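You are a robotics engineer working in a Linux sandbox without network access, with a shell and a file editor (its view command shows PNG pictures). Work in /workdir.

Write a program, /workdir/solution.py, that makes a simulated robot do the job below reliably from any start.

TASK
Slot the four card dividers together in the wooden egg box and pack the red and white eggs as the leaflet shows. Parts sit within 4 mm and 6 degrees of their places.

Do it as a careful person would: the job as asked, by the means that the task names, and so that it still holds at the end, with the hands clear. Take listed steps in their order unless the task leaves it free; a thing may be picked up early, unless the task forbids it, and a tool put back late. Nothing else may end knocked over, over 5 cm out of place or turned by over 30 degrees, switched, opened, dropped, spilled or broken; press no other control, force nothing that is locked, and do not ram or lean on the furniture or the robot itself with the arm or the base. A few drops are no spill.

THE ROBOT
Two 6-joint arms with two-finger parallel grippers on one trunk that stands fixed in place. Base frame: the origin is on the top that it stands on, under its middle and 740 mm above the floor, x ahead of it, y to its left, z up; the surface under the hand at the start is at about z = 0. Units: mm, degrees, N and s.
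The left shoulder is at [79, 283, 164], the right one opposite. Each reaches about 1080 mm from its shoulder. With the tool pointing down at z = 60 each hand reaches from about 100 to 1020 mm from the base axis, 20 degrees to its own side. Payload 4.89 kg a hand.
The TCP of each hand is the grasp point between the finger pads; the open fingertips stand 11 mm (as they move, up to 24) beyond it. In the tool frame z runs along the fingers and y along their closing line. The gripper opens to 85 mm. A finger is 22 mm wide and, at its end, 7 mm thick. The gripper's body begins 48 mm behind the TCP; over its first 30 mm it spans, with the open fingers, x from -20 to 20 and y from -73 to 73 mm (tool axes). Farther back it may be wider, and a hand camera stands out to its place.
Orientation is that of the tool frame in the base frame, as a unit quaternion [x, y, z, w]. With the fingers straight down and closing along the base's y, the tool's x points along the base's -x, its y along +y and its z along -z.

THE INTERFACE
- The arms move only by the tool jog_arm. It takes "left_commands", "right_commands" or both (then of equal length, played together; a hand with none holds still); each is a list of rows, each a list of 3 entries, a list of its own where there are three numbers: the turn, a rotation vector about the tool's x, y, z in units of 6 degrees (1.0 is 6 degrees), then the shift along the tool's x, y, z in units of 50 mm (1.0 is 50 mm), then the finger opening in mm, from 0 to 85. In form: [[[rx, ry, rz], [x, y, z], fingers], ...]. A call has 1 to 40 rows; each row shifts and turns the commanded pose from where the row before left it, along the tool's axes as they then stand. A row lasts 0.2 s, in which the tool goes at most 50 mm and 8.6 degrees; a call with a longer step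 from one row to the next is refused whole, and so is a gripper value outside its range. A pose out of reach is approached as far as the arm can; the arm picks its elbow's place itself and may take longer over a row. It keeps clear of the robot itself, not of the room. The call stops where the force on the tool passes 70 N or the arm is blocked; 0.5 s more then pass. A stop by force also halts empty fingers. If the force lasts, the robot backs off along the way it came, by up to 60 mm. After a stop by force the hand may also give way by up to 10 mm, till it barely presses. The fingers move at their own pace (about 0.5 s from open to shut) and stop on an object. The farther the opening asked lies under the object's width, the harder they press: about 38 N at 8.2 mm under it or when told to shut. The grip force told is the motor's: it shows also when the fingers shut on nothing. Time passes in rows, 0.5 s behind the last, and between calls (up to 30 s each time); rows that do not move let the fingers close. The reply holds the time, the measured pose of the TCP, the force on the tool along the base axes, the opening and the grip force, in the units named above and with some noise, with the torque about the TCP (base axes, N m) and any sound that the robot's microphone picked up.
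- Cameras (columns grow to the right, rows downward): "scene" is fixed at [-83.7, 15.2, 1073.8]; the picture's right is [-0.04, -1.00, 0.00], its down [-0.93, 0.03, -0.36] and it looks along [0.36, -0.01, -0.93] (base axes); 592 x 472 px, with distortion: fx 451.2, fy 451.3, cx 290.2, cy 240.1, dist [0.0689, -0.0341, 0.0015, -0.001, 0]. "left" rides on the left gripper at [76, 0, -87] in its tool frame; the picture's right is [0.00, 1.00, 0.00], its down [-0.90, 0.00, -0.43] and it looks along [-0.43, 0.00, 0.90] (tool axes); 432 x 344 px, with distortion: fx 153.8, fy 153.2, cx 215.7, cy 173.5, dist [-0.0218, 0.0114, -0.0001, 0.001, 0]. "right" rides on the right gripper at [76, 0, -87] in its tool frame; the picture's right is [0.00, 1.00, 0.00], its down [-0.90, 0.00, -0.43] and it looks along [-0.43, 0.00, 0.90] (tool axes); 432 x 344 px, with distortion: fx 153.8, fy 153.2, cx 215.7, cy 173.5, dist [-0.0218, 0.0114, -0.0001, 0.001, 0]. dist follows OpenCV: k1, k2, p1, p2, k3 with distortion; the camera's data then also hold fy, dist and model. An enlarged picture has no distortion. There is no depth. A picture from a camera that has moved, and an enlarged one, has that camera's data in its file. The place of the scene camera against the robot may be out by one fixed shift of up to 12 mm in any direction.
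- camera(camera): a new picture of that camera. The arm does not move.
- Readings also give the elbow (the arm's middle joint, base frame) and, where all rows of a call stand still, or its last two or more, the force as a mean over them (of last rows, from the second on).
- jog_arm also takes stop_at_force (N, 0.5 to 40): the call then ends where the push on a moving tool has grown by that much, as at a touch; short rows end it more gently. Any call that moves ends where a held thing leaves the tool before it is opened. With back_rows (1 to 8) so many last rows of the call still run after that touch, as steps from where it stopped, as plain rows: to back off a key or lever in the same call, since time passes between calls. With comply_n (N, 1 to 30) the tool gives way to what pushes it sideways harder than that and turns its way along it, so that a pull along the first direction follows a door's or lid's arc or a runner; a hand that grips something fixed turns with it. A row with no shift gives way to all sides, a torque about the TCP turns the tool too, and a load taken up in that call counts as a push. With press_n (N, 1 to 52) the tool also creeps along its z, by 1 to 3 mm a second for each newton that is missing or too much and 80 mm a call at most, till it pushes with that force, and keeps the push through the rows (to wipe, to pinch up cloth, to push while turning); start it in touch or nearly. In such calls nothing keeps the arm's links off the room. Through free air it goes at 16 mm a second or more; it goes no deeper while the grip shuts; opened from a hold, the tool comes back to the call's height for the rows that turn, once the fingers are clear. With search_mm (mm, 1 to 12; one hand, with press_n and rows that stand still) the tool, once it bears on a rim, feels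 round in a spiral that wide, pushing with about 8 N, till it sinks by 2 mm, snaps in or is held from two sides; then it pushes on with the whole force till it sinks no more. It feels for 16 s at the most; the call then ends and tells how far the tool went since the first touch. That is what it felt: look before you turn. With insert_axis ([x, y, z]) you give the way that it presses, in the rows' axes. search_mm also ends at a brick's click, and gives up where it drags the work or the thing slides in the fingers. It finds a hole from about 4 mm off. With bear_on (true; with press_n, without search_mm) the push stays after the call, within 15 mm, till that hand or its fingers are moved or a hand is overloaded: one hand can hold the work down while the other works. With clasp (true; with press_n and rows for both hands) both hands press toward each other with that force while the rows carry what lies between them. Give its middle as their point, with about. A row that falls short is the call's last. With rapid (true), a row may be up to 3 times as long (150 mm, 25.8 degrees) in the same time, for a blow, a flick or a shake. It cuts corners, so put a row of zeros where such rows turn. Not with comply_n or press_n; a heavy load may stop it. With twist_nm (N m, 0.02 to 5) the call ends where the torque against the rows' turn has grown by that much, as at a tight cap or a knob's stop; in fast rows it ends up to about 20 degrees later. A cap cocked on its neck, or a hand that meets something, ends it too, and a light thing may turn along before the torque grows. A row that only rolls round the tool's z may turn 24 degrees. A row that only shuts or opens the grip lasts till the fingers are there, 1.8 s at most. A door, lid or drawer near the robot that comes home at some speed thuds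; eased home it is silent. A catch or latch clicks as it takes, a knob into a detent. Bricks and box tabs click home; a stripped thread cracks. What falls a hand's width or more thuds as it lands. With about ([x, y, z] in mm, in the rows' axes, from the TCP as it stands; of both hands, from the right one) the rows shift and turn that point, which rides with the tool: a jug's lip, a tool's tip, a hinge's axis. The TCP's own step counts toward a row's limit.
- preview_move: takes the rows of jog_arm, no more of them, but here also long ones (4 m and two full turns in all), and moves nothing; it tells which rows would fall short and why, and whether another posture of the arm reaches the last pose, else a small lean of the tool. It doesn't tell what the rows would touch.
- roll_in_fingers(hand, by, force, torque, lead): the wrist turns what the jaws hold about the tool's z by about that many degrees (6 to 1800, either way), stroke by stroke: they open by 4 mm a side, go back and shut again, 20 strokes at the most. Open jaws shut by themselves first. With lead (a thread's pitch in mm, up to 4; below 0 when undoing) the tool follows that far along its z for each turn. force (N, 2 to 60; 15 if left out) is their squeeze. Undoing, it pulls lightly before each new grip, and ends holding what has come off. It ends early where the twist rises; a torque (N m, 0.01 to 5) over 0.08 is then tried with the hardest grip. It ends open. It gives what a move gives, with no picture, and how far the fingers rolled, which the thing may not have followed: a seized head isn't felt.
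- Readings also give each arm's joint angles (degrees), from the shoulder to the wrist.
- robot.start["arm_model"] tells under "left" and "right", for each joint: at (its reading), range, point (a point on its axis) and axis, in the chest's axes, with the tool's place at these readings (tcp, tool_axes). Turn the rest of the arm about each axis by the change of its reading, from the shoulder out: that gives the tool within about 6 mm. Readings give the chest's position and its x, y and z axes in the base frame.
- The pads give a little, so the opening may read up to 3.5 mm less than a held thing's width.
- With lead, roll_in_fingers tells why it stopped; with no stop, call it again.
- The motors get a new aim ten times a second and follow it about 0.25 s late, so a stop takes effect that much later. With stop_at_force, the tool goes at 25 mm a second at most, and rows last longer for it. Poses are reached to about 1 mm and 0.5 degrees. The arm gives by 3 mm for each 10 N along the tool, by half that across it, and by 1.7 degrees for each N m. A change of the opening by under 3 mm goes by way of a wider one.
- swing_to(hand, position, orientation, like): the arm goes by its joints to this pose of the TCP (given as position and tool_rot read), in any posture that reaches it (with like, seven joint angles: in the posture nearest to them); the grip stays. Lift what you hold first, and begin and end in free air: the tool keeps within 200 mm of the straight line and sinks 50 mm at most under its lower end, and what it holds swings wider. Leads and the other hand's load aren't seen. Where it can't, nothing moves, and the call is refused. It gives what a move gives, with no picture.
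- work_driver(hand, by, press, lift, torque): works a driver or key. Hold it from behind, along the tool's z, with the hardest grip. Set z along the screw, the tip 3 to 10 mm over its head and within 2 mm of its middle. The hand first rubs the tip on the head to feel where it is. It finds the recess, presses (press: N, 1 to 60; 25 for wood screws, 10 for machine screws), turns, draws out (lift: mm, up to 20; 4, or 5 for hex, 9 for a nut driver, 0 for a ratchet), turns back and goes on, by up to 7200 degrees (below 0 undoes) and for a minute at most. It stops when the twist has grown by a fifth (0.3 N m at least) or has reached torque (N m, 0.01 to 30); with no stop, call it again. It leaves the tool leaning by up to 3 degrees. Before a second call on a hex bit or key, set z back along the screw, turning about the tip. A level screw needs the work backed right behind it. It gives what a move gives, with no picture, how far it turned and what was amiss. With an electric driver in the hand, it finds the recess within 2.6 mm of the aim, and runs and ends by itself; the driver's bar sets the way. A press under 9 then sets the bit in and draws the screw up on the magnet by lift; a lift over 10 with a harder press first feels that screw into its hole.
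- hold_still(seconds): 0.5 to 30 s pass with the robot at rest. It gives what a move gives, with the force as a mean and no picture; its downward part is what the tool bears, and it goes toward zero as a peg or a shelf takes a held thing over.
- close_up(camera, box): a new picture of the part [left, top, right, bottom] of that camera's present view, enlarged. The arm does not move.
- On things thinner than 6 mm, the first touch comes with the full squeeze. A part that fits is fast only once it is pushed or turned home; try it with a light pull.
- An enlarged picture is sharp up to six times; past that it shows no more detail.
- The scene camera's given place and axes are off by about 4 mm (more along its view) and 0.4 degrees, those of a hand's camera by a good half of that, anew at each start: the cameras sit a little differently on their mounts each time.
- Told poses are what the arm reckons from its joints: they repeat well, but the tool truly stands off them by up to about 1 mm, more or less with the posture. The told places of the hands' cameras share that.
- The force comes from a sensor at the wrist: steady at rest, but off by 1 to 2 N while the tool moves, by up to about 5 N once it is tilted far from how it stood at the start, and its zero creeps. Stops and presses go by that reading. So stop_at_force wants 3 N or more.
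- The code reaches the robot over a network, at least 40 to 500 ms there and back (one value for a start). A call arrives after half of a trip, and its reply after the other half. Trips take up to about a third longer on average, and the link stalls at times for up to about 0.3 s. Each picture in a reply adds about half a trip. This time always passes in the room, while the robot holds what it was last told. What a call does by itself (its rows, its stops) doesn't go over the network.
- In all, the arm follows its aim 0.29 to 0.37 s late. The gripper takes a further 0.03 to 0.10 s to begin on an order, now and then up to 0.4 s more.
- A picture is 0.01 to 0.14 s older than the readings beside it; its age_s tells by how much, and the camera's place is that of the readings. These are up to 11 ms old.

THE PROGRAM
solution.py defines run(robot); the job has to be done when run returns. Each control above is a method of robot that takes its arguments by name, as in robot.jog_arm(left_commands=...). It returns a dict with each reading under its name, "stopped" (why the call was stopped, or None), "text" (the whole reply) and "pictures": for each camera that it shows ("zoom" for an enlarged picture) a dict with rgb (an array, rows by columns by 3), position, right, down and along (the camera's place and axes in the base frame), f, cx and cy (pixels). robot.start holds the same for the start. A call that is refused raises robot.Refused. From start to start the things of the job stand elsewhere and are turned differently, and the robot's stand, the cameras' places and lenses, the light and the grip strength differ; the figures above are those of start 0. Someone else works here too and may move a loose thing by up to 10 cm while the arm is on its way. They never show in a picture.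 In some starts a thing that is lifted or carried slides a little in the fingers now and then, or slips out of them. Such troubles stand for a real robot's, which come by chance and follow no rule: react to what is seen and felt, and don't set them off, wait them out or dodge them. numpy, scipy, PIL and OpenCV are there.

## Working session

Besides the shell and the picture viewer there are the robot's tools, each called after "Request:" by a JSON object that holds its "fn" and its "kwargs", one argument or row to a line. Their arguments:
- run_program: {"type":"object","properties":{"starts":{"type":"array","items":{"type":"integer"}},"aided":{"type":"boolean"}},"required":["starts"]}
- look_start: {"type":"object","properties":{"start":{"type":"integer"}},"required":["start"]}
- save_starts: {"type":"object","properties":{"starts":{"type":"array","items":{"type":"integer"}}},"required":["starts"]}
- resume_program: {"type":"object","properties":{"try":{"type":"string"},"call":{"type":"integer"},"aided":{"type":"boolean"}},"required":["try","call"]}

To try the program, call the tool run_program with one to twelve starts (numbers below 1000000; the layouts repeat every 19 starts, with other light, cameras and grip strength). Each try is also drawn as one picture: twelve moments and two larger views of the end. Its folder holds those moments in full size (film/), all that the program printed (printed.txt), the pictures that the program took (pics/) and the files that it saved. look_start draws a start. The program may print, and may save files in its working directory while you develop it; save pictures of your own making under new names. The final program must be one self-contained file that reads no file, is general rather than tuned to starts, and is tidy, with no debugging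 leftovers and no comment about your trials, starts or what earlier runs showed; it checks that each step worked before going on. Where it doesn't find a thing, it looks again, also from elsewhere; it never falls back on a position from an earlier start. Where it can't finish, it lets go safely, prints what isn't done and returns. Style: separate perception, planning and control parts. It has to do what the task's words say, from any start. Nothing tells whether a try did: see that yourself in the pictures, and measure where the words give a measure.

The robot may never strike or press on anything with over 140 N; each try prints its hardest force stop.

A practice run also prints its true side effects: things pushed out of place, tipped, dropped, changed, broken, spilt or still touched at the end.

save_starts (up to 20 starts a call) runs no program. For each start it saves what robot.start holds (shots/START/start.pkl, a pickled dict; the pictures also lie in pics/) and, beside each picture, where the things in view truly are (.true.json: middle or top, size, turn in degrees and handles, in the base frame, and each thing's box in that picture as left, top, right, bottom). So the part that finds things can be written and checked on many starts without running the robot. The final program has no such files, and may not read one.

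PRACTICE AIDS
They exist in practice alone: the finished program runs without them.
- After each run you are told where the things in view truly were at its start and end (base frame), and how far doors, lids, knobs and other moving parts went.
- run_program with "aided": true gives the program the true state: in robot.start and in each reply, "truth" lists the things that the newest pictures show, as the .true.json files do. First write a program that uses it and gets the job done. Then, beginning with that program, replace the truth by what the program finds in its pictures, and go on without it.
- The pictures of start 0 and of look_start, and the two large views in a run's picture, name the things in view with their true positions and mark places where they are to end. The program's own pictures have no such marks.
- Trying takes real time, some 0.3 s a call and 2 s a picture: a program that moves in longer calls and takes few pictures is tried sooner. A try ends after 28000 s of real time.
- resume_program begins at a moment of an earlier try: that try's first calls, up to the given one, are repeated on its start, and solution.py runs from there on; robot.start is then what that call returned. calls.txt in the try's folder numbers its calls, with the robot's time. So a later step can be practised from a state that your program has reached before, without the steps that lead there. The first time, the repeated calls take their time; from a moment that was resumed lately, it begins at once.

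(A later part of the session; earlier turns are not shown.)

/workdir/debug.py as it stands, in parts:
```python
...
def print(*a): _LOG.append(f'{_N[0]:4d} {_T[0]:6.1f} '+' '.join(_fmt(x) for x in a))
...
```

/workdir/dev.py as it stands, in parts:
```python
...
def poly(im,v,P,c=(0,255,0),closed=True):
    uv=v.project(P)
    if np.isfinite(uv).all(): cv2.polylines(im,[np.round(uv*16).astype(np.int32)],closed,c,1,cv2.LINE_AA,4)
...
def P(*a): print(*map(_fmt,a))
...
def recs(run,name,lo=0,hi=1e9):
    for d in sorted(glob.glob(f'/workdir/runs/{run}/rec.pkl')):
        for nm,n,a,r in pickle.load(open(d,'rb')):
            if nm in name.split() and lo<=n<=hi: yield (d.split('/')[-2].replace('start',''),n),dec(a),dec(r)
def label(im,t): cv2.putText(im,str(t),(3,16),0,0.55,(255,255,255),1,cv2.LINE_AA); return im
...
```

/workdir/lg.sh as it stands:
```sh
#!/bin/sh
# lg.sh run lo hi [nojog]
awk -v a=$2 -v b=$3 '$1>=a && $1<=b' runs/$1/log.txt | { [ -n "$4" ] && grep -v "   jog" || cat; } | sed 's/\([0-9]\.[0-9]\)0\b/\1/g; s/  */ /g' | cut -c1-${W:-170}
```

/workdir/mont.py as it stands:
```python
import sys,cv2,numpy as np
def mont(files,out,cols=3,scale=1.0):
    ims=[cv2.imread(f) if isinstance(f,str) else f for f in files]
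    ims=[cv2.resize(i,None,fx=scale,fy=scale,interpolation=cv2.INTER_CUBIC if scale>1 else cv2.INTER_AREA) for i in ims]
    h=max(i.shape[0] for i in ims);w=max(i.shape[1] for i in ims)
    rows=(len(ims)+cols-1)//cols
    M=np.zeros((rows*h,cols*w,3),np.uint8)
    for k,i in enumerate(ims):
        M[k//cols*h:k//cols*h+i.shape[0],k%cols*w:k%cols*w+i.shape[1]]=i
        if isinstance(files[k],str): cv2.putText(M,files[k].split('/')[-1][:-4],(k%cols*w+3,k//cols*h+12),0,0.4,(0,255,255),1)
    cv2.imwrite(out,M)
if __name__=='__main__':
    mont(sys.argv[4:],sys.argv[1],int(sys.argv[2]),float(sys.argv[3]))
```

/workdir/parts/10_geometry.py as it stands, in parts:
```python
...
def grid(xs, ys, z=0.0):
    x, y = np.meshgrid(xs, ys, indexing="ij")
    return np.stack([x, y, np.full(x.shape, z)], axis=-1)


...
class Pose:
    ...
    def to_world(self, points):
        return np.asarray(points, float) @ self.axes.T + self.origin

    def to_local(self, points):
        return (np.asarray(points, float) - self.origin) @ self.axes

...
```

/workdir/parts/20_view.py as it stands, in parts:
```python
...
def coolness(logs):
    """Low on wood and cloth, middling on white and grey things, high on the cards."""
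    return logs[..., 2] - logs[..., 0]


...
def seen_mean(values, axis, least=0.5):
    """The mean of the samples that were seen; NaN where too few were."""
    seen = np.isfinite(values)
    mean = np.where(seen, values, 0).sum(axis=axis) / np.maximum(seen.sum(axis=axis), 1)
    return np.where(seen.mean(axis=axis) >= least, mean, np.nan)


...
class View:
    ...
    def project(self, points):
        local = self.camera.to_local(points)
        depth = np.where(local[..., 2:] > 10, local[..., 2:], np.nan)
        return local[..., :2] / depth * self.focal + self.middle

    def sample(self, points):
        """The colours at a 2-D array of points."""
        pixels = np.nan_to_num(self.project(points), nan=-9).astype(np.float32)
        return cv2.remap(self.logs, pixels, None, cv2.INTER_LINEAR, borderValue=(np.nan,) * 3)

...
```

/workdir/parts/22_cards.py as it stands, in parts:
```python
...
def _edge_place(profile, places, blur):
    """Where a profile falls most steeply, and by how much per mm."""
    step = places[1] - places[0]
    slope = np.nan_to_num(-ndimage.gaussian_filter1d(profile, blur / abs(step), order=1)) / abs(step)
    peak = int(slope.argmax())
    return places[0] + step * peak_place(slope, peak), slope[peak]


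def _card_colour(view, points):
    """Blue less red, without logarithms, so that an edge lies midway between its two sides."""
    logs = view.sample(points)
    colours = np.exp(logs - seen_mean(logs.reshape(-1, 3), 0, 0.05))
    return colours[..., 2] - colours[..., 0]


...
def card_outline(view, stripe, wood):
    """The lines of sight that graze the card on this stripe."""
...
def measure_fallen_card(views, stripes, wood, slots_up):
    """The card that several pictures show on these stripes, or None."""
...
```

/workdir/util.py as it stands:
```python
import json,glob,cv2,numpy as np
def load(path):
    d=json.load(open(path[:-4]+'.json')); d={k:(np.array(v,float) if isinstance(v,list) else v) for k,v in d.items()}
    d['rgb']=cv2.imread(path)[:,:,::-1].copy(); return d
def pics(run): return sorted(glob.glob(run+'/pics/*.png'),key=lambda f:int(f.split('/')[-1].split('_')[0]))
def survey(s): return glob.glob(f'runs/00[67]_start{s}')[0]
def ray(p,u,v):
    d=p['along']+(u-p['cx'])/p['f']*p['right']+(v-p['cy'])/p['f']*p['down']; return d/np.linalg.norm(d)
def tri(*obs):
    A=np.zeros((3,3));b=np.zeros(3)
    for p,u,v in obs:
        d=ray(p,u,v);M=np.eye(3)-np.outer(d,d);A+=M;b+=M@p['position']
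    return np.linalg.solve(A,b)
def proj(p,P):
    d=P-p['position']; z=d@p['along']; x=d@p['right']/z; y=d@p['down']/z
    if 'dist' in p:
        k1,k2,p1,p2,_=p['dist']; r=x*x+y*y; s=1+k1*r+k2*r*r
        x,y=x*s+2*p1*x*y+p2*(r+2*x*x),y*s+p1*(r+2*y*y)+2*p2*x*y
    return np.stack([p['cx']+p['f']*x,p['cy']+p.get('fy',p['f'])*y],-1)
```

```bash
            egg = surveyor.update_egg(arm, transfer.thing)
            if egg is None:
                raise Setback("an egg isn't where it was")
            self._hover(transfer)
        transfer = adapted_transfer(transfer, egg, arm.hand, scene)
        if transfer is not None:
            self._pick(arm, transfer, egg.width(transfer.grasp.axes[:, 1]), EGG_SQUEEZE)

    def set_egg_down(self, arm):
        scene, goal = self.scene, self.transfer.goal
        in_cell = goal in CELLS
        if in_cell:
            release = self._above_release(arm, egg_release, 65.0)
        else:
            release, _ = egg_release(arm.hand, goal, self.arms.other(arm).hand, scene)
            if release is None:
                raise Setback("the spot for the egg can't be reached")
            self.arms.travel(arm, release.shifted(UP * 80), [release])
        centre = release.to_world(arm.load.centre)
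        view = arm.look(arm.pose.to_world(arm.load.centre + block_corners(*[[-30, 30]] * 3)))
        arm.load = held_egg(view, arm.load) or arm.load
        release = release.shifted(centre - release.to_world(arm.load.centre))
        arm.follow([release.shifted(UP * 55)])
        arm.feel(release.shifted(-UP * 5), 3.5, 12.0)
        short = arm.pose.origin[2] - release.origin[2]
        print("short", short)
        if short > 7:
            scene.failed.append(release)
            arm.withdraw(UP * (70 - short))
            raise Setback("the egg met something on its way down")
        egg = arm.load.moved(arm.pose)
        arm.set_fingers(release_opening(arm.load, in_cell))
        arm.withdraw(-HOVER * arm.pose.axes[:, 2])
        if self.surveyor.update_egg(arm, egg) is None:
            raise Setback("the egg didn't stay where it was put")

    def put_aside(self, arm):
        """Set the load down on a bare spot of the table."""
        release = table_release(arm.hand, self.arms.other(arm).hand, self.scene)
        if release is None:
            raise Setback("there is no bare spot to set things down")
        self.arms.travel(arm, release.shifted(UP * 80), [release])
        arm.feel(release.shifted(-UP * 8), 3.5, 16.0)
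        arm.set_fingers(arm.opening + 18)
        arm.withdraw(-HOVER * arm.pose.axes[:, 2])
        self.surveyed = False

    def clear_away(self):
        """Set down what a hand still holds, and take both hands off the table."""
        for arm in sorted(self.arms, key=lambda arm: arm.load is None):
            try:
                if arm.load is not None:
                    self.put_aside(arm)
                self.arms.park(arm)
            except Setback as setback:
                print(f"The {arm.side} hand stays where it is: {setback}.")


def run(robot):
    job = Job(robot)
    done = job.work()
    job.clear_away()
    print("The dividers are slotted and the eggs packed." if done else f"Not done: {job.scene.left_to_do()}.")
''')
sub(50,('MOST_STEPS, MOST_SETBACKS = 120, 20\n','''MOST_STEPS, MOST_SETBACKS = 160, 20
SLOT_NUDGES = [(0, 0), (0, 0.7), (0, -0.7), (1.5, 0), (-1.5, 0), (0, 1.4), (0, -1.4)]   # along and across the card
'''))
sub(33,('''    cost: float

''','''    cost: float

    @property
    def by_edges(self):
        return isinstance(self.thing, Card) and abs(self.thing.pose.axes[:, 1] @ self.grasp.axes[:, 1]) < 0.5

'''))
sub('debug.py',("spot_lying_cards=[],is_bare=[1]","spot_fallen_card=[2],measure_fallen_card=[],refit_fallen_card=[1],card_drag=[],stands_upright=[],table_release=[]"),('_LIMIT=900','_LIMIT=1400'),("'hardest'))","'hardest','head'))"),("not in('step','work')","not in('step','work','deliver')"),
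("""return f'card{_fmt(x.pose)}{"U" if x.slots_up else "D"}'""","""return f'card{_fmt(x.pose)}{"U" if x.slots_up else "D"}'+(f' c{x.centre} pitch{np.degrees(np.arcsin(x.pose.axes[2,0])):.0f} top{angle_between(x.pose.axes[:,2],UP):.0f}' if x.fallen else '')"""),
("'left_','right_','t:'","'left_','right_','t:','pressed'"))
E
python3 e.py; cat > tmp/dropcard.py <<'E'

# injected card drops
_rng=np.random.default_rng()
_DROP={'left':2,'armed':None}
_pick0=Job._pick
def _pick1(self,arm,transfer,w,s):
    _pick0(self,arm,transfer,w,s)
    if isinstance(transfer.thing,Card) and not transfer.thing.fallen and (_rng.random()<0.7 or len(self.scene.filled)>1): _DROP['armed']=_rng.uniform(0.15,1.0)
Job._pick=_pick1
_get=_Robot.__getattr__
def _get1(s,name):
    f=_get(s,name)
    def call(**k):
        key='left_commands' if 'left_commands' in k else 'right_commands'
        if name=='jog_arm' and _DROP['armed'] and len(k[key])>7 and k[key][0][2]<1:
            rows=k[key]; i=min(int(_DROP['armed']*len(rows)),len(rows)-2); _DROP['armed']=None
            for r in rows[i:]: r[2]=9.0
            print('!! inject',i,len(rows)); f(**k); return f(**{key:[[[0,0,0],[0,0,0],0.0]]})
        return f(**k)
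    return call
_Robot.__getattr__=_get1
def _stop(self): raise RuntimeError('cards done')
Job.take_egg=_stop
MOST_SETBACKS=8; _LIMIT=750
E
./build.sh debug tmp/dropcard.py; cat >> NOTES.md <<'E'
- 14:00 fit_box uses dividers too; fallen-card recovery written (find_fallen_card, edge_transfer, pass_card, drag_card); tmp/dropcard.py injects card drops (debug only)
E
cat > a1.py <<'E'
from dev import *
from multiprocessing import Pool
import dev
def job(run):
  out=[];T=[]
  for key,a,r in recs(run,'measure_egg'):
    v,g,s=a[:3]
    t=time.process_time(); n=measure_egg(*a); T.append(time.process_time()-t)
    if (n is None and r is not None) or (r is None and n is not None and s<10) or (n is not None and r is not None and (span(n.centre,r.centre)>4.5 or angle_between(n.axis,r.axis)>6)): out.append(' '.join(map(dev._fmt,(key,r,'|',n))))
  return out,np.mean(T)
runs=[d.split('/')[-1] for d in sorted(glob.glob('runs/012_*'))]
for o,t in Pool(2).map(job,runs): print('\n'.join(o[:6]))
print(t)
print([key for key,a,r in recs('012*','fit_card') if r is not None and not stands_upright(a[0],r)])
E
OMP_NUM_THREADS=1 python3 a1.py | grep . | head -30
```

```text
2558 solution.py
(012_7, 262) None | R[304.8 -15.7  21.1] t96 b-86
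0.2775253480666688
[]
```

Request:
{"fn": "run_program", "kwargs": {
  "starts": [1,4,6,8],
  "aided": true
}}

```text
start 1: the program ran to its end; ended at 598 s after 531 calls; force stops 0; side effects: none; picture: runs/013_start1/film.png
truly, at the start (base frame, mm): wooden egg box middle [252.0, 40.0, 21.0], turned -90.0 degrees; card divider middle [187.0, 287.0, 22.0], turned -75.0 degrees; card divider middle [227.0, 297.0, 22.0], turned -75.0 degrees; card divider middle [268.0, 308.0, 22.0], turned -75.0 degrees; card divider middle [309.0, 319.0, 22.0], turned -75.0 degrees; red salted egg middle [422.0, 24.0, 29.0], turned -2.0 degrees; red salted egg middle [106.0, -142.0, 29.0], turned -134.0 degrees; red salted egg middle [44.0, -258.0, 23.0], turned -9.0 degrees; red salted egg middle [413.0, -132.0, 29.0], turned -127.0 degrees; red salted egg middle [449.0, -243.0, 29.0], turned 93.0 degrees; white boiled egg middle [103.0, -214.0, 29.0], turned 8.0 degrees; white boiled egg middle [118.0, 11.0, 29.0], turned -31.0 degrees; white boiled egg middle [431.0, -204.0, 21.0], turned -89.0 degrees; white boiled egg middle [338.0, -84.0, 29.0], turned -93.0 degrees; egg leaflet middle [567.0, 67.0, 133.0], turned -89.0 degrees; pulp egg tray middle [262.0, -205.0, 8.0], turned -90.0 degrees
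truly, at the end (base frame, mm): 
  25   32.1 Looking again: the box didn't stay put while it was measured.
 108  117.4 !! inject 4 15
 110  122.7 Looking again: the left hand has lost what it held.
 306  324.7 !! inject 6 15
 308  329.9 Looking again: the left hand has lost what it held.
 367  394.0 !! inject 10 20
 369  400.3 Looking again: the left hand has lost what it held.
 448  495.3 !! inject 16 20
 531  597.5 Not done: 1 dividers and 9 eggs are not in their places. cpu 77 wall 737

start 4: the program ran to its end; ended at 542 s after 374 calls; force stops 0; side effects: none; picture: runs/013_start4/film.png
truly, at the start (base frame, mm): wooden egg box middle [355.0, 93.0, 21.0], turned -111.0 degrees; card divider middle [233.0, 338.0, 22.0], turned -91.0 degrees; card divider middle [275.0, 337.0, 22.0], turned -91.0 degrees; card divider middle [317.0, 336.0, 22.0], turned -91.0 degrees; card divider middle [359.0, 336.0, 22.0], turned -91.0 degrees; red salted egg middle [143.0, 127.0, 29.0], turned 68.0 degrees; red salted egg middle [119.0, 38.0, 29.0], turned -118.0 degrees; red salted egg middle [136.0, -289.0, 29.0], turned 112.0 degrees; red salted egg middle [113.0, -94.0, 29.0], turned -116.0 degrees; red salted egg middle [451.0, -107.0, 29.0], turned -134.0 degrees; white boiled egg middle [144.0, -176.0, 29.0], turned 138.0 degrees; white boiled egg middle [280.0, -290.0, 29.0], turned -52.0 degrees; white boiled egg middle [344.0, -111.0, 33.0], turned -111.0 degrees; white boiled egg middle [460.0, -259.0, 29.0], turned -17.0 degrees; egg leaflet middle [612.0, 18.0, 133.0], turned -86.0 degrees; pulp egg tray middle [312.0, -155.0, 8.0], turned -90.0 degrees
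truly, at the end (base frame, mm): wooden egg box middle [355.0, 93.0, 21.0], turned -111.0 degrees; card divider middle [331.0, 102.0, 28.0], turned -111.0 degrees; card divider middle [346.0, 69.0, 28.0], turned -22.0 degrees; card divider middle [379.0, 83.0, 28.0], turned -112.0 degrees; card divider middle [365.0, 117.0, 28.0], turned 159.0 degrees; red salted egg middle [143.0, 127.0, 29.0], turned 68.0 degrees; red salted egg middle [119.0, 38.0, 29.0], turned -118.0 degrees; red salted egg middle [136.0, -289.0, 29.0], turned 112.0 degrees; red salted egg middle [113.0, -94.0, 29.0], turned -116.0 degrees; red salted egg middle [451.0, -107.0, 29.0], turned -134.0 degrees; white boiled egg middle [144.0, -176.0, 29.0], turned 138.0 degrees; white boiled egg middle [280.0, -290.0, 29.0], turned -52.0 degrees; white boiled egg middle [344.0, -111.0, 33.0], turned -111.0 degrees; white boiled egg middle [460.0, -259.0, 29.0], turned -17.0 degrees; egg leaflet middle [612.0, 18.0, 133.0], turned -86.0 degrees; divider block middle [295.0, 337.0, 8.0], turned -91.0 degrees
  81  109.4 !! inject 7 15
  83  115.1 Looking again: the left hand has lost what it held.
 131  184.5 !! inject 5 15
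 132  188.9 !! (heard: thud)
 133  190.3 Looking again: the left hand has lost what it held.
 183  262.3 !! inject 17 21
 185  269.3 Looking again: the left hand has lost what it held.
 235  339.6 !! inject 16 21
(self): raise RuntimeError('cards done')
                     ^^^^^^^^^^^^^^^^^^^^^^^^^^^^^^^^
RuntimeError: cards done
 cpu 52 wall 576

start 6: the program ran to its end; ended at 512 s after 366 calls; force stops 0; side effects: none; picture: runs/013_start6/film.png
truly, at the start (base frame, mm): wooden egg box middle [333.0, 68.0, 21.0], turned 172.0 degrees; card divider middle [189.0, 275.0, 22.0], turned -90.0 degrees; card divider middle [231.0, 275.0, 22.0], turned -90.0 degrees; card divider middle [273.0, 275.0, 22.0], turned -90.0 degrees; card divider middle [315.0, 275.0, 22.0], turned -90.0 degrees; red salted egg middle [59.0, -200.0, 20.0], turned -162.0 degrees; red salted egg middle [218.0, -389.0, 21.0], turned 128.0 degrees; red salted egg middle [72.0, -127.0, 29.0], turned -114.0 degrees; red salted egg middle [102.0, -23.0, 29.0], turned 16.0 degrees; red salted egg middle [302.0, -73.0, 29.0], turned -103.0 degrees; white boiled egg middle [308.0, -356.0, 29.0], turned 170.0 degrees; white boiled egg middle [115.0, -246.0, 20.0], turned -5.0 degrees; white boiled egg middle [435.0, -225.0, 29.0], turned -17.0 degrees; white boiled egg middle [417.0, -106.0, 29.0], turned -41.0 degrees; egg leaflet middle [569.0, 36.0, 133.0], turned -90.0 degrees
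truly, at the end (base frame, mm): 
  82  111.9 !! inject 9 19
  84  118.6 Looking again: the left hand has lost what it held.
 162  234.4 !! inject 14 19
 164  241.0 Looking again: the left hand has lost what it held.
 224  322.0 !! inject 8 13
 226  327.6 Looking again: the left hand has lost what it held.
 282  403.6 !! inject 10 15
 284  409.5 Looking again: the left hand has lost what it held.
(self): raise RuntimeError('cards done')
                     ^^^^^^^^^^^^^^^^^^^^^^^^^^^^^^^^
RuntimeError: cards done
 cpu 56 wall 537

start 8: the program ran to its end; ended at 616 s after 455 calls; force stops 0; side effects: none; picture: runs/013_start8/film.png
truly, at the start (base frame, mm): 
truly, at the end (base frame, mm): wooden egg box middle [286.0, 123.0, 21.0], turned 173.0 degrees; card divider middle [283.0, 97.0, 28.0], turned 173.0 degrees; card divider middle [301.0, 184.0, 56.0], turned -96.0 degrees; card divider middle [289.0, 148.0, 28.0], turned -7.0 degrees; card divider middle [261.0, 126.0, 28.0], turned -97.0 degrees; red salted egg middle [303.0, -297.0, 29.0], turned -14.0 degrees; red salted egg middle [141.0, -36.0, 29.0], turned -148.0 degrees; red salted egg middle [175.0, -280.0, 29.0], turned 25.0 degrees; red salted egg middle [134.0, 65.0, 29.0], turned 13.0 degrees; red salted egg middle [135.0, -194.0, 29.0], turned -63.0 degrees; white boiled egg middle [427.0, 112.0, 29.0], turned -111.0 degrees; white boiled egg middle [480.0, -223.0, 21.0], turned -20.0 degrees; white boiled egg middle [439.0, -4.0, 29.0], turned -123.0 degrees; white boiled egg middle [383.0, -305.0, 29.0], turned -10.0 degrees; yellow t-shirt middle [343.0, -437.0, 32.0], its own corners (two of the hem, then the upper outer ends) [[347.0, -516.0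, 1.0], [339.0, -444.0, 1.0], [441.0, -388.0, 1.0], [266.0, -492.0, 1.0]], the middle of its top edge [365.0, -353.0, 5.0], 21% lying open
  77   94.1 !! inject 8 19
  79  100.5 Looking again: the left hand has lost what it held.
 101  126.5 Looking again: a card isn't where it was.
 159  196.2 Looking again: the fingers closed on nothing.
 192  235.1 Looking again: the fingers closed on nothing.
 264  344.0 !! inject 13 19
 266  350.3 Looking again: the left hand has lost what it held.
 344  459.6 !! inject 3 14
 455  615.4 Not done: 1 dividers and 9 eggs are not in their places. cpu 60 wall 671
```

```bash
cd /workdir && cat > cl.sh <<'E'
#!/bin/sh
W=${W:-190} ./lg.sh $1 ${2:-0} ${3:-9999} n | grep -E "inject|Looking|measure_fallen|refit_fallen|card_drag|next_card|fit_mount|short|CRASH" | sed 's/next_card_transfer/nct/; s/_fallen_card//; s/refit.*=>/refit =>/; s/card<[^>]*>//'
E
chmod +x cl.sh; ./lg.sh 013_start1 0 26 n | grep -E "fit_"; ./cl.sh 013_start1 100; echo; ./cl.sh 013_start8 70
```

```text
 13 17.9 fit_box => <[252.1 37.4 -5.8] y-90.0>
 16 20.7 fit_box => None
 19 25.1 fit_box => <[256.3 40.1 -5.5] y-90.0>
 22 29.3 fit_box => None
 25 32.1 fit_box => <[252.7 43.8 -6.2] y-90.0>
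 108 117.4 !! inject 4 15
 110 122.7 Looking again: the left hand has lost what it held.
 143 145.1 measure => U c[282.8 306.9 18.8] pitch0 top92
 143 145.1 nct => None
 143 145.1 card_drag => (<[282.8 306.9 43.3] y150.0>, [ -5.3 -19.3 0. ])
 181 178.6 measure => U c[281.4 296.4 18.8] pitch0 top95
 181 178.6 nct => None
 181 178.6 card_drag => (<[281.4 296.4 43.3] y150.0>, [ 5. -19.4 0. ])
 220 212.7 measure => U c[284.6 287.6 18.9] pitch1 top96
 220 212.7 nct => None
 220 212.7 card_drag => (<[284.6 287.6 43.5] y150.0>, [ 14. -14.3 0. ])
 260 247.7 measure => U c[290.2 281.4 18.9] pitch1 top93
 260 247.7 nct => left U c[290.2 281.4 18.9] pitch1 top93 g<[307.2 221.5 41.7] y-75.4 l3> o40 -> <[ 0. 26. 42.] y0.0> c-29
 263 253.8 refit => <[304. 285.8 18.2] y104.7 l87>
 290 300.9 short -0.55
 295 307.0 nct => left U g<[188.2 283.3 48. ] y-75.5 l10> o20 -> <[ 0. -26. 42.] y0.0> c48
 306 324.7 !! inject 6 15
 308 329.9 Looking again: the left hand has lost what it held.
 338 353.9 measure => U c[196.3 236. 33.3] pitch2 top3
 338 353.9 nct => left U c[196.3 236. 33.3] pitch2 top3 g<[197.5 235.6 57.8] y-79.1 l3> o20 -> <[ 0. -26. 42.] y0.0> c4
 341 357.4 refit => <[197.5 234.7 47.3] y102.0 l177>
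 353 376.8 short 2.67
 358 382.4 nct => left D g<[309.9 319.5 46.5] y-75.5> o20 -> <[-26. 0. 42.] y90.0> c16
 367 394.0 !! inject 10 20
 369 400.3 Looking again: the left hand has lost what it held.
 402 423.0 measure => D c[295.3 197.8 10.2] pitch5 top99
 402 423.0 nct => left D c[295.3 197.8 10.2] pitch5 top99 g<[337.9 239.9 38.7] y-131.8 l10> o40 -> <[-26. 0. 42.] y90.0> c-36
 405 428.1 refit => <[305.8 188.1 8. ] y48.1 l81>
 432 472.1 short -0.93
 437 477.7 nct => left D g<[229.3 294.2 48. ] y-75.5 l10> o20 -> <[26. -0. 42.] y90.0> c36
 448 495.3 !! inject 16 20
 450 501.5 Looking again: the left hand has lost what it held.
 483 526.5 measure => D c[251.4 47.1 60.7] pitch-2 top6
 483 526.5 nct => left D c[251.4 47.1 60.7] pitch-2 top6 g<[251.9 49.6 85. ] y-168.1 l6> o20 -> <[26. -0. 42.] y90.0> c1
 486 529.1 refit => <[250.5 48.3 74.6] y13.0 l174>
 497 543.5 short 33.21
 501 548.8 short 33.41
 505 554.6 short 29.31
 509 560.4 short 30.11
 513 566.1 short 29.71
 517 571.2 short 33.11
 521 576.9 short 29.71
 522 578.6 Looking again: the card doesn't enter its grooves.
 522 578.6 Looking again: the place in the box can't be reached.
 522 578.6 Looking again: the place in the box can't be reached.

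 77 94.1 !! inject 8 19
 79 100.5 Looking again: the left hand has lost what it held.
 98 122.0 measure => U c[303. 274. 35.1] pitch-11 top12
 98 122.0 nct => left U c[303. 274. 35.1] pitch-11 top12 g<[303.8 279.1 59. ] y-123.6 l12> o20 -> <[ 0. 26. 42.] y0.0> c4
 101 126.5 refit => None
 101 126.5 Looking again: a card isn't where it was.
 119 144.5 measure => U c[300.4 272.5 30.3] pitch-10 top159
 119 144.5 nct => None
 119 144.5 card_drag => (<[300.4 272.5 63. ] y180.0>, [-8.8 17.9 0. ])
 149 177.2 measure => U c[292.2 282. 33.1] pitch-10 top82
 149 177.2 nct => left U c[292.2 282. 33.1] pitch-10 top82 g<[262.8 233.2 67. ] y-124.3 l13> o40 -> <[ 0. 26. 42.] y0.0> c-51
 152 182.9 refit => <[281.3 289.8 35. ] y55.7 l98>
 159 196.2 Looking again: the fingers closed on nothing.
 182 217.2 measure => U c[291.6 282.6 33.1] pitch-10 top82
 182 217.2 nct => left U c[291.6 282.6 33.1] pitch-10 top82 g<[262. 233.7 66.8] y55.5 l13> o40 -> <[ 0. 26. 42.] y0.0> c-50
 185 221.7 refit => <[281.3 291.6 35.1] y55.6 l98>
 192 235.1 Looking again: the fingers closed on nothing.
 218 259.5 measure => U c[290.6 283.4 33.3] pitch-10 top82
 218 259.5 nct => left U c[290.6 283.4 33.3] pitch-10 top82 g<[267.8 244.3 65. ] y-124.6 l13> o40 -> <[ 0. 26. 42.] y0.0> c-50
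 221 265.2 refit => <[279.5 291.3 35.3] y55.5 l98>
 248 319.0 short 0.99
 253 325.6 nct => left U g<[228.5 326.1 48.8] y-92.8 l20> o20 -> <[ 0. -26. 42.] y0.0> c71
 264 344.0 !! inject 13 19
 266 350.3 Looking again: the left hand has lost what it held.
 294 376.1 measure => U c[279.9 147.8 43.7] pitch0 top94
 294 376.1 nct => left U c[279.9 147.8 43.7] pitch0 top94 g<[222.3 124.8 67.1] y-159.7 l4> o40 -> <[ 0. -26. 42.] y0.0> c-62
 297 381.2 refit => <[285.5 134.7 42.7] y20.3 l86>
 323 424.4 short 26.32
 328 434.6 short -0.58
 333 440.9 nct => left D g<[355.1 327.9 46.5] y-92.8> o20 -> <[-26. 0. 42.] y90.0> c15
 344 459.6 !! inject 3 14
 346 464.9 Looking again: the left hand has lost what it held.
 375 491.9 measure => D c[367. 327.4 16.9] pitch-0 top93
 375 491.9 nct => left D c[367. 327.4 16.9] pitch-0 top93 g<[371.4 389.3 40.4] y-92.8 l3> o40 -> <[-26. 0. 42.] y90.0> c-62
 378 497.6 refit => <[381.5 326.4 16.2] y87.2 l87>
 406 548.1 short -0.5
 411 554.1 nct => left D g<[270.8 328.4 48. ] y-92.8 l10> o20 -> <[26. -0. 42.] y90.0> c37
 422 572.7 !! inject 9 14
 424 578.0 Looking again: the left hand has lost what it held.
 448 602.1 measure => D c[298.7 182.4 56.7] pitch0 top2
 448 602.1 nct => left D c[298.7 182.4 56.7] pitch0 top2 g<[299.5 182.2 81.2] y-95.5 l2> o20 -> <[26. -0. 42.] y90.0> c1
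 451 607.7 refit => None
 451 607.7 Looking again: a card isn't where it was.
```

```bash
cd /workdir && ./lg.sh 013_start1 487 510 | grep -E "held|STOP|fit_box" | sed 's/held_card.*=>/held/'; ./lg.sh 013_start1 144 150 | grep jog; ./lg.sh 013_start8 153 159 | grep jog;  ./lg.sh 013_start8 222 243 | grep jog; cat > fc.py <<'E'
from dev import *
def drawcard(im,v,pose,c=(0,255,0)):
    for y in(-1.5,1.5): poly(im,v,pose.to_world([[-80.5,y,0],[80.5,y,0],[80.5,y,-28],[-80.5,y,-28]]),c)
def show(v,st,w,r,key):
    im=v.raw.copy(); im[np.isnan(v.logs[...,0])]//=2
    if r is not None: drawcard(im,v,r.pose)
    o,rays=card_outline(v,st,w)
    for uv in v.project(o+rays*200): cv2.circle(im,tuple(np.round(uv).astype(int)),0,(0,0,255),-1)
    return label(im,key)
if __name__=='__main__':
    ims=[]
    for spec in sys.argv[1:]:
        run,n=spec.split(':')
        for key,a,r in recs(run,'measure_fallen_card',int(n),int(n)):
            r=measure_fallen_card(*a); P(key,r)
            ims+=[show(v,st,a[2],r,key) for v,st in zip(a[0],a[1])]
    mont(ims,'tmp/a.png',4,1)
E
python3 fc.py 013_start1:181 013_start1:483 013_start8:98 013_start8:119 013_start8:149 013_start8:294 >/dev/null
```

```text
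 494 539.7 fit_box => <[253.3 39.7 0.9] y-90.0>
 495 539.7 held card<[15.2 -0.6 10.6] y179.6>D c[15.2 -0.6 24.6] pitch-0 top180
 497 543.5 jog l 12 5.0 (268.0, 14.0, 86.7) F (0.3, 0.2, 1.1) M (-0.01, 0.1, 0.0) 2.9 28.1 STOP
 499 545.3 held card<[24.6 -0.7 10.7] y179.6>D c[24.6 -0.7 24.7] pitch-0 top180
 501 548.8 jog l 12 5.0 (278.5, 14.3, 86.9) F (-0.5, 0.2, 0.7) M (0.03, 0.01, 0.0) 2.9 27.8 STOP
 503 550.6 held card<[30. -0.7 10.7] y179.6>D c[29.9 -0.7 24.7] pitch-0 top180
 505 554.6 jog l 12 5.0 (283.4, 13.3, 82.8) F (-0.2, 0.5, -0.1) M (-0.03, -0.06, 0.02) 2.9 28.2 STOP
 507 556.6 held card<[33. -0.7 10.7] y179.6>D c[33. -0.8 24.7] pitch-0 top180
 509 560.4 jog l 12 5.0 (287.6, 14.0, 83.6) F (-0.8, 0.2, 0.8) M (-0.08, -0.2, 0.03) 2.9 27.4 STOP
 145 148.3 jog l 7 (281.9, 306.4, 73.4) F (0.9, -0.3, -0.5) M (0.03, 0.13, 0.01) 0.0 26.5 
 146 151.8 jog l 24 4.0 (282.8, 306.6, 42.8) F (0.0, -0.1, 0.4) M (0.01, 0.0, 0.02) 0.0 22.5 STOP
 147 154.9 jog l 12 (277.0, 288.4, 42.6) F (-0.4, 3.1, 6.6) M (0.01, 0.07, 0.0) 0.0 23.2 
 148 157.1 jog l 7 (276.6, 287.9, 91.3) F (0.5, -0.2, -0.5) M (0.03, 0.06, 0.0) 0.0 26.3 
 150 160.7 jog l 13 (450.9, 339.7, 428.2) F (0.3, -0.3, -0.8) M (0.03, 0.04, 0.0) 0.0 26.4 
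 153 184.5 jog l 2 (272.9, 236.2, 110.6) F (1.0, 0.0, 0.0) M (0.04, 0.13, -0.01) 39.9 0.0 
 154 188.9 jog l 19 3.5 (263.0, 233.1, 66.0) F (0.4, 0.3, 0.5) M (0.03, 0.05, 0.0) 39.9 0.1 STOP
 155 190.2 jog l 2 (262.9, 233.1, 67.3) F (0.8, 0.2, -0.3) M (0.01, 0.1, 0.0) 39.9 0.0 
 156 191.4 jog l 1 (263.0, 233.1, 67.5) F (0.5, 0.5, 0.8) M (0.0, 0.11, 0.01) 25.5 0.9 
 157 192.6 jog l 1 (263.0, 233.1, 67.5) F (0.6, 0.4, 0.7) M (-0.01, 0.08, 0.01) 25.5 0.7 
 158 194.0 jog l 1 (263.0, 233.1, 67.5) F (1.0, 0.5, -0.1) M (-0.04, 0.14, 0.02) 40.5 0.1 
 159 196.2 jog l 7 (273.1, 235.5, 110.1) F (0.9, 0.2, -0.6) M (0.0, 0.13, -0.03) 40.5 0.0 
 222 266.8 jog l 2 (278.2, 246.8, 108.9) F (1.4, 0.8, -0.3) M (-0.08, 0.2, 0.03) 40.5 0.0 
 223 271.5 jog l 19 3.5 (266.9, 243.7, 59.9) F (1.0, 0.4, -0.6) M (-0.04, 0.14, 0.01) 40.5 0.1 
 224 272.8 jog l 1 (267.5, 243.7, 59.9) F (1.4, 0.6, -0.7) M (-0.06, 0.22, 0.02) 27.9 6.6 
 225 273.9 jog l 1 (267.6, 243.7, 59.9) F (1.4, 0.7, -0.8) M (-0.08, 0.23, 0.05) 27.9 7.5 
 226 275.7 jog l 5 (267.2, 243.7, 75.1) F (1.0, 0.8, -0.8) M (-0.13, 0.18, 0.02) 27.9 7.2 
 228 283.6 jog l 33 (335.2, 41.8, 152.6) F (0.0, 2.4, -0.4) M (-0.22, -0.01, -0.08) 27.9 6.4 
 230 286.9 jog r 11 (341.8, -89.6, 249.6) F (0.7, 1.0, -1.7) M (0.06, 0.13, 0.14) 20.1 0.1 
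 231 289.0 jog r 6 (319.4, -40.9, 196.1) F (1.2, 1.2, -1.6) M (0.02, 0.17, 0.19) 20.1 0.2 
 232 290.1 jog l 1 (335.3, 41.8, 152.5) F (0.1, 2.3, -0.6) M (-0.24, -0.02, -0.05) 27.9 6.4 
 234 291.9 jog r 3 (318.0, -37.0, 187.9) F (1.0, 1.2, -1.1) M (-0.03, 0.14, 0.16) 20.1 0.1 
 235 295.0 jog r 11 6.0 (304.3, -8.3, 155.4) F (-0.2, 1.6, -1.7) M (-0.01, 0.06, 0.09) 20.1 0.1 
 236 296.2 jog r 1 (304.4, -8.4, 155.4) F (0.0, 1.6, -1.2) M (-0.01, 0.07, 0.15) 2.7 29.7 
 237 297.3 jog r 1 (304.3, -8.4, 155.4) F (0.1, 1.9, -1.3) M (0.0, 0.07, 0.16) 2.7 29.6 
 238 298.6 jog l 1 (335.3, 41.8, 152.5) F (0.0, 2.2, -0.2) M (-0.22, 0.01, -0.05) 42.3 0.0 
 239 300.9 jog l 7 (295.7, 125.2, 244.7) F (0.1, 2.6, -0.6) M (-0.29, -0.02, -0.08) 42.3 0.0 
 241 306.8 jog l 24 (449.9, 339.0, 430.3) F (0.5, 0.3, -0.4) M (-0.03, 0.07, 0.0) 42.3 0.1 
 243 310.4 jog r 12 (289.7, 148.2, 102.7) F (-0.2, -0.1, -0.3) M (-0.01, -0.05, 0.03) 2.7 29.6 
```

View /workdir/tmp/a.png

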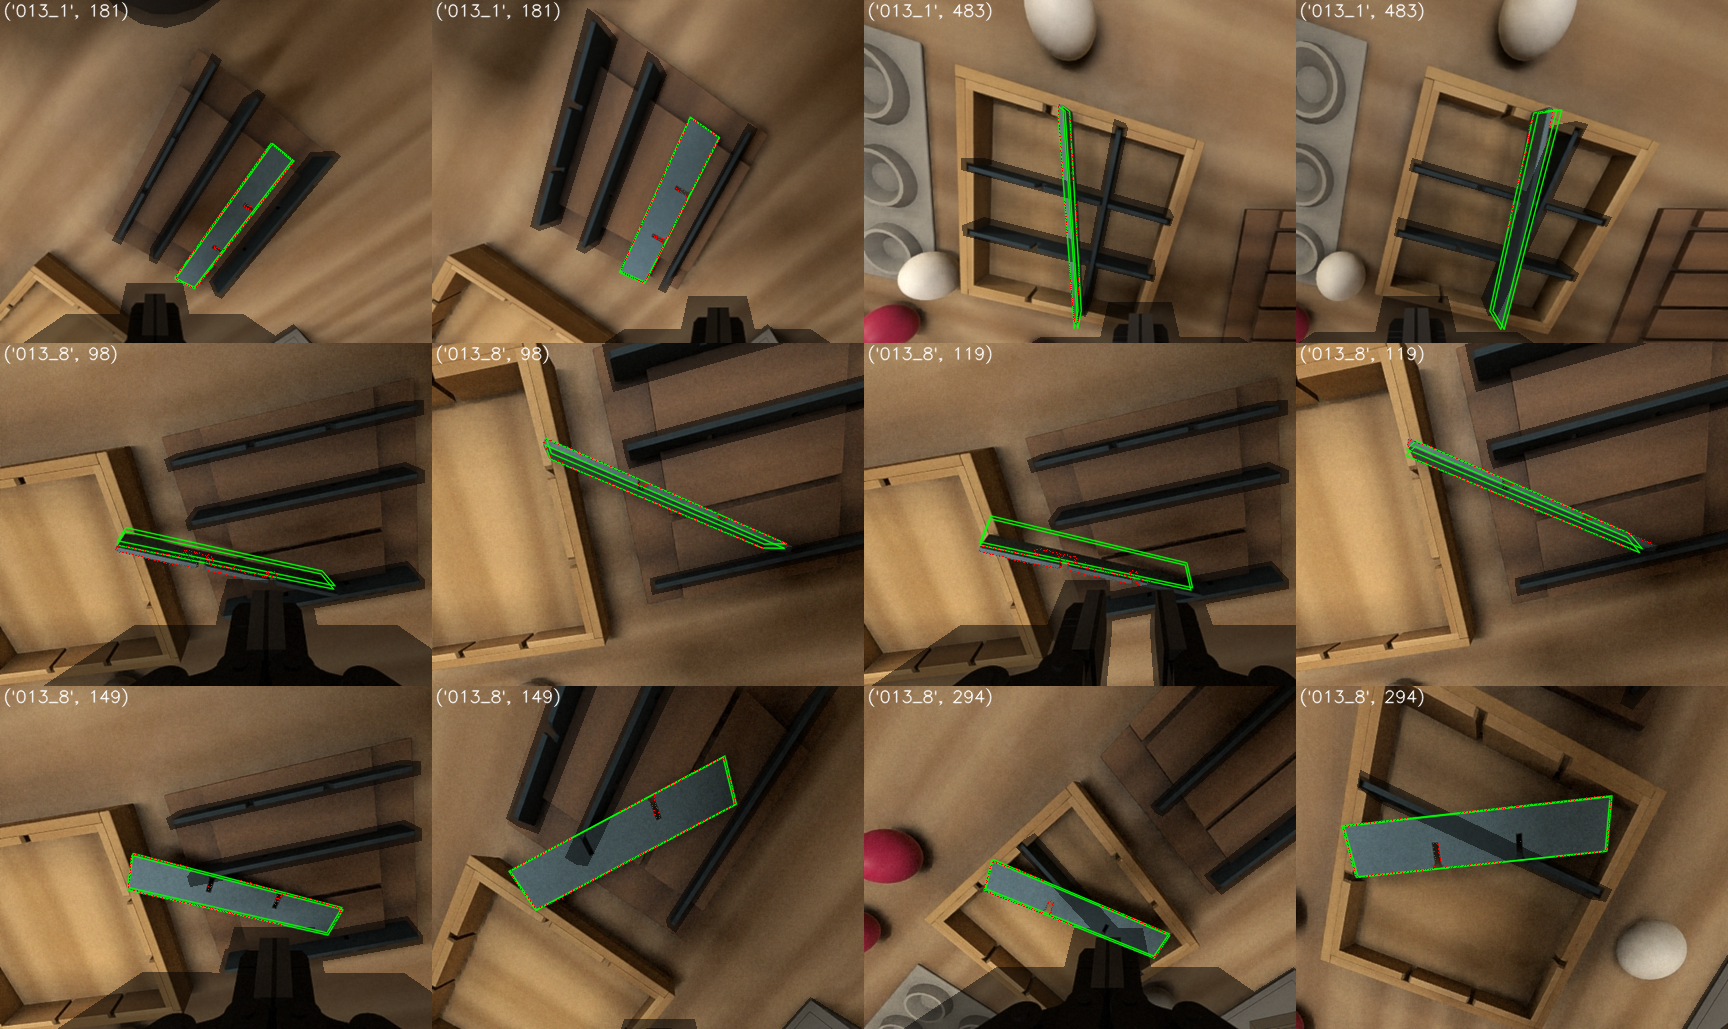

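```bash
cd /workdir && cat > a3.py <<'E'
from fc import *
ims=[]
for key,a,r in list(recs('013_start1','held_card',490,510))[:4]:
    v=a[0]; im=v.raw; drawcard(im,v,v.tool@r.pose); ims.append(label(im,key))
def hue(l):
    c=np.exp(l)-6.5
    return np.log((0.6*c[...,1]+0.4*c[...,2])/c[...,0])
for run,n,k in (('013_start1',483,1),('013_start8',98,0),('013_start8',448,0),('013_start1',338,0)):
  for key,a,r in recs(run,'measure_fallen_card',n,n):
    v=a[0][k]; l=np.log(cv2.GaussianBlur(v.raw[:,:,::-1].astype(np.float32),(0,0),0.6)+8)
    ims.append(np.clip(v.raw*2.,0,255).astype(np.uint8))
    c=np.exp(l)-7; h=np.log(c[...,2]/c[...,0])-a[2]
    ims.append(cv2.applyColorMap(np.clip(h*200+50,0,255).astype(np.uint8),cv2.COLORMAP_JET))
mont(ims,'tmp/a.png',4,1)
E
python3 a3.py
```

```text
(no output)
```

View /workdir/tmp/a.png

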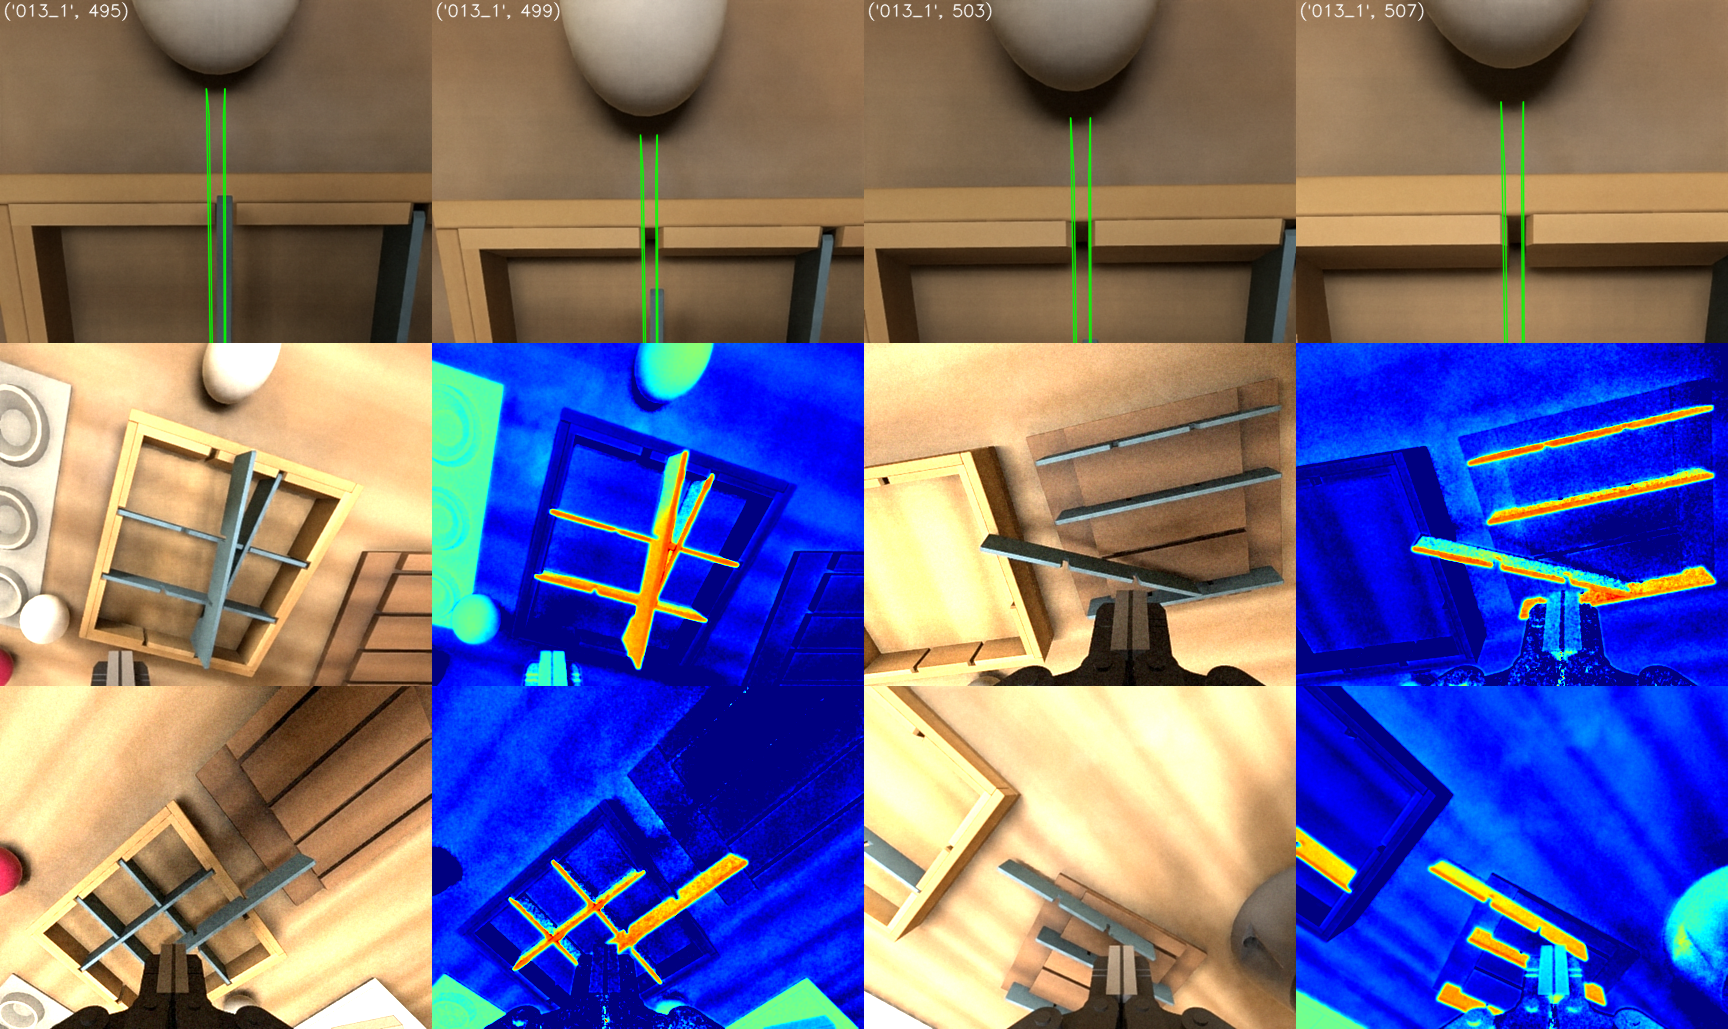

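```bash
cd /workdir && cat > a3.py <<'E'
from fc import *
for key,a,r in list(recs('013_start1','held_card',490,510))[:1]:
    v,l=a; P(l,r); card=v.tool@l.pose; s=np.sign(card.to_local(v.camera.origin)[0])
    al=s*(80.5+np.arange(-14,20,1.)); print(np.round(100*seen_mean(coolness(v.sample(card.to_world(grid(al,np.linspace(-.9,.9,9))))),1)))
import collections
D=collections.defaultdict(list)
for key,a,r in recs('012*','held_card'):
    v,l=a; ys=np.arange(-5,5,0.05)
    prof=seen_mean(_card_colour(v,v.tool.to_world(grid(np.linspace(62,76,20),ys,l.pose.to_world([[70,0,0],[-70,0,0]])[int(l.pose.axes[0,0]<0),2]))),0)
    y=(_edge_place(prof,ys,0.3)[0]+_edge_place(prof[::-1],ys[::-1],0.3)[0])/2
    D[key[0]].append((round(y,1),round(l.pose.to_world([[70,0,0],[-70,0,0]])[int(l.pose.axes[0,0]<0),1],1),round(l.pose.origin[1],1)))
for k in D: print(k,np.array(D[k][-4:]).T.tolist())
E
python3 a3.py
```

```text
card<[-0.4 -0.5 10.6] y179.6>D c[-0.5 -0.5 24.6] pitch-0 top180 card<[15.2 -0.6 10.6] y179.6>D c[15.2 -0.6 24.6] pitch-0 top180
[-15. -16. -16. -17. -16. -18. -17. -17. -15. -16. -17. -17. -16. -25. -40. -67. -67. -67. -36. -35. -34. -34. -33. -32. -34. -35. -36. -37. -39. -48. -90. -87. -52. -30.]Traceback (most recent call last):
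  File "/workdir/a3.py", line 9, in <module>
    prof=seen_mean(_card_colour(v,v.tool.to_world(grid(np.linspace(62,76,20),ys,l.pose.to_world([[70,0,0],[-70,0,0]])[int(l.pose.axes[0,0]<0),2]))),0)
                   ^^^^^^^^^^^^
NameError: name '_card_colour' is not defined
```

```bash
cd /workdir && sed -i 's/^from fc import \*/from fc import *\nfrom dev import _card_colour,_edge_place/' a3.py && python3 a3.py | tail -n +3
```

```text
012_0 [[-0.5, -0.6, -0.5, -0.5], [0.1, 0.1, 0.5, 0.6], [-0.3, -0.3, 0.4, 0.5]]
012_10 [[0.9, 0.9, 1.0, 1.0], [-0.2, -0.0, 1.0, 0.4], [0.1, -0.1, 0.9, 0.1]]
012_13 [[-0.8, -0.8, -0.9, -0.9], [-0.3, -0.3, 0.1, -0.1], [-0.5, -0.5, -0.2, 0.0]]
012_14 [[0.9, 0.9, 0.9, 0.9], [0.0, -0.0, -0.0, -0.0], [0.1, -0.1, 0.1, 0.1]]
012_15 [[0.7, 0.7, 0.8, 0.8], [0.0, 0.9, 0.9, 0.9], [-0.1, 0.6, 0.6, 0.6]]
012_17 [[0.0, 0.0, 0.0], [0.5, 0.5, 0.5], [0.5, 0.5, 0.5]]
012_2 [[-0.3, -0.3, -0.3, -0.3], [0.5, 0.7, -0.1, 0.3], [0.4, 0.6, -0.1, 0.1]]
012_3 [[-0.7, -0.7, -0.7, -0.7], [0.4, 0.4, 0.3, 0.3], [0.3, 0.3, 0.4, 0.4]]
012_5 [[0.1, 0.1, 0.1, 0.1], [0.0, 0.0, -0.1, -0.1], [-0.0, -0.0, 0.1, 0.1]]
012_7 [[0.4, 0.4, 0.4, 0.4], [-0.0, -0.0, 0.3, 0.3], [-0.0, -0.0, 0.6, 0.2]]
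012_8 [[0.0], [0.3], [0.2]]
012_9 [[0.7, 0.7, 0.7, 0.7], [0.6, 1.1, -0.1, 0.2], [0.2, 0.8, 0.2, 0.3]]
```

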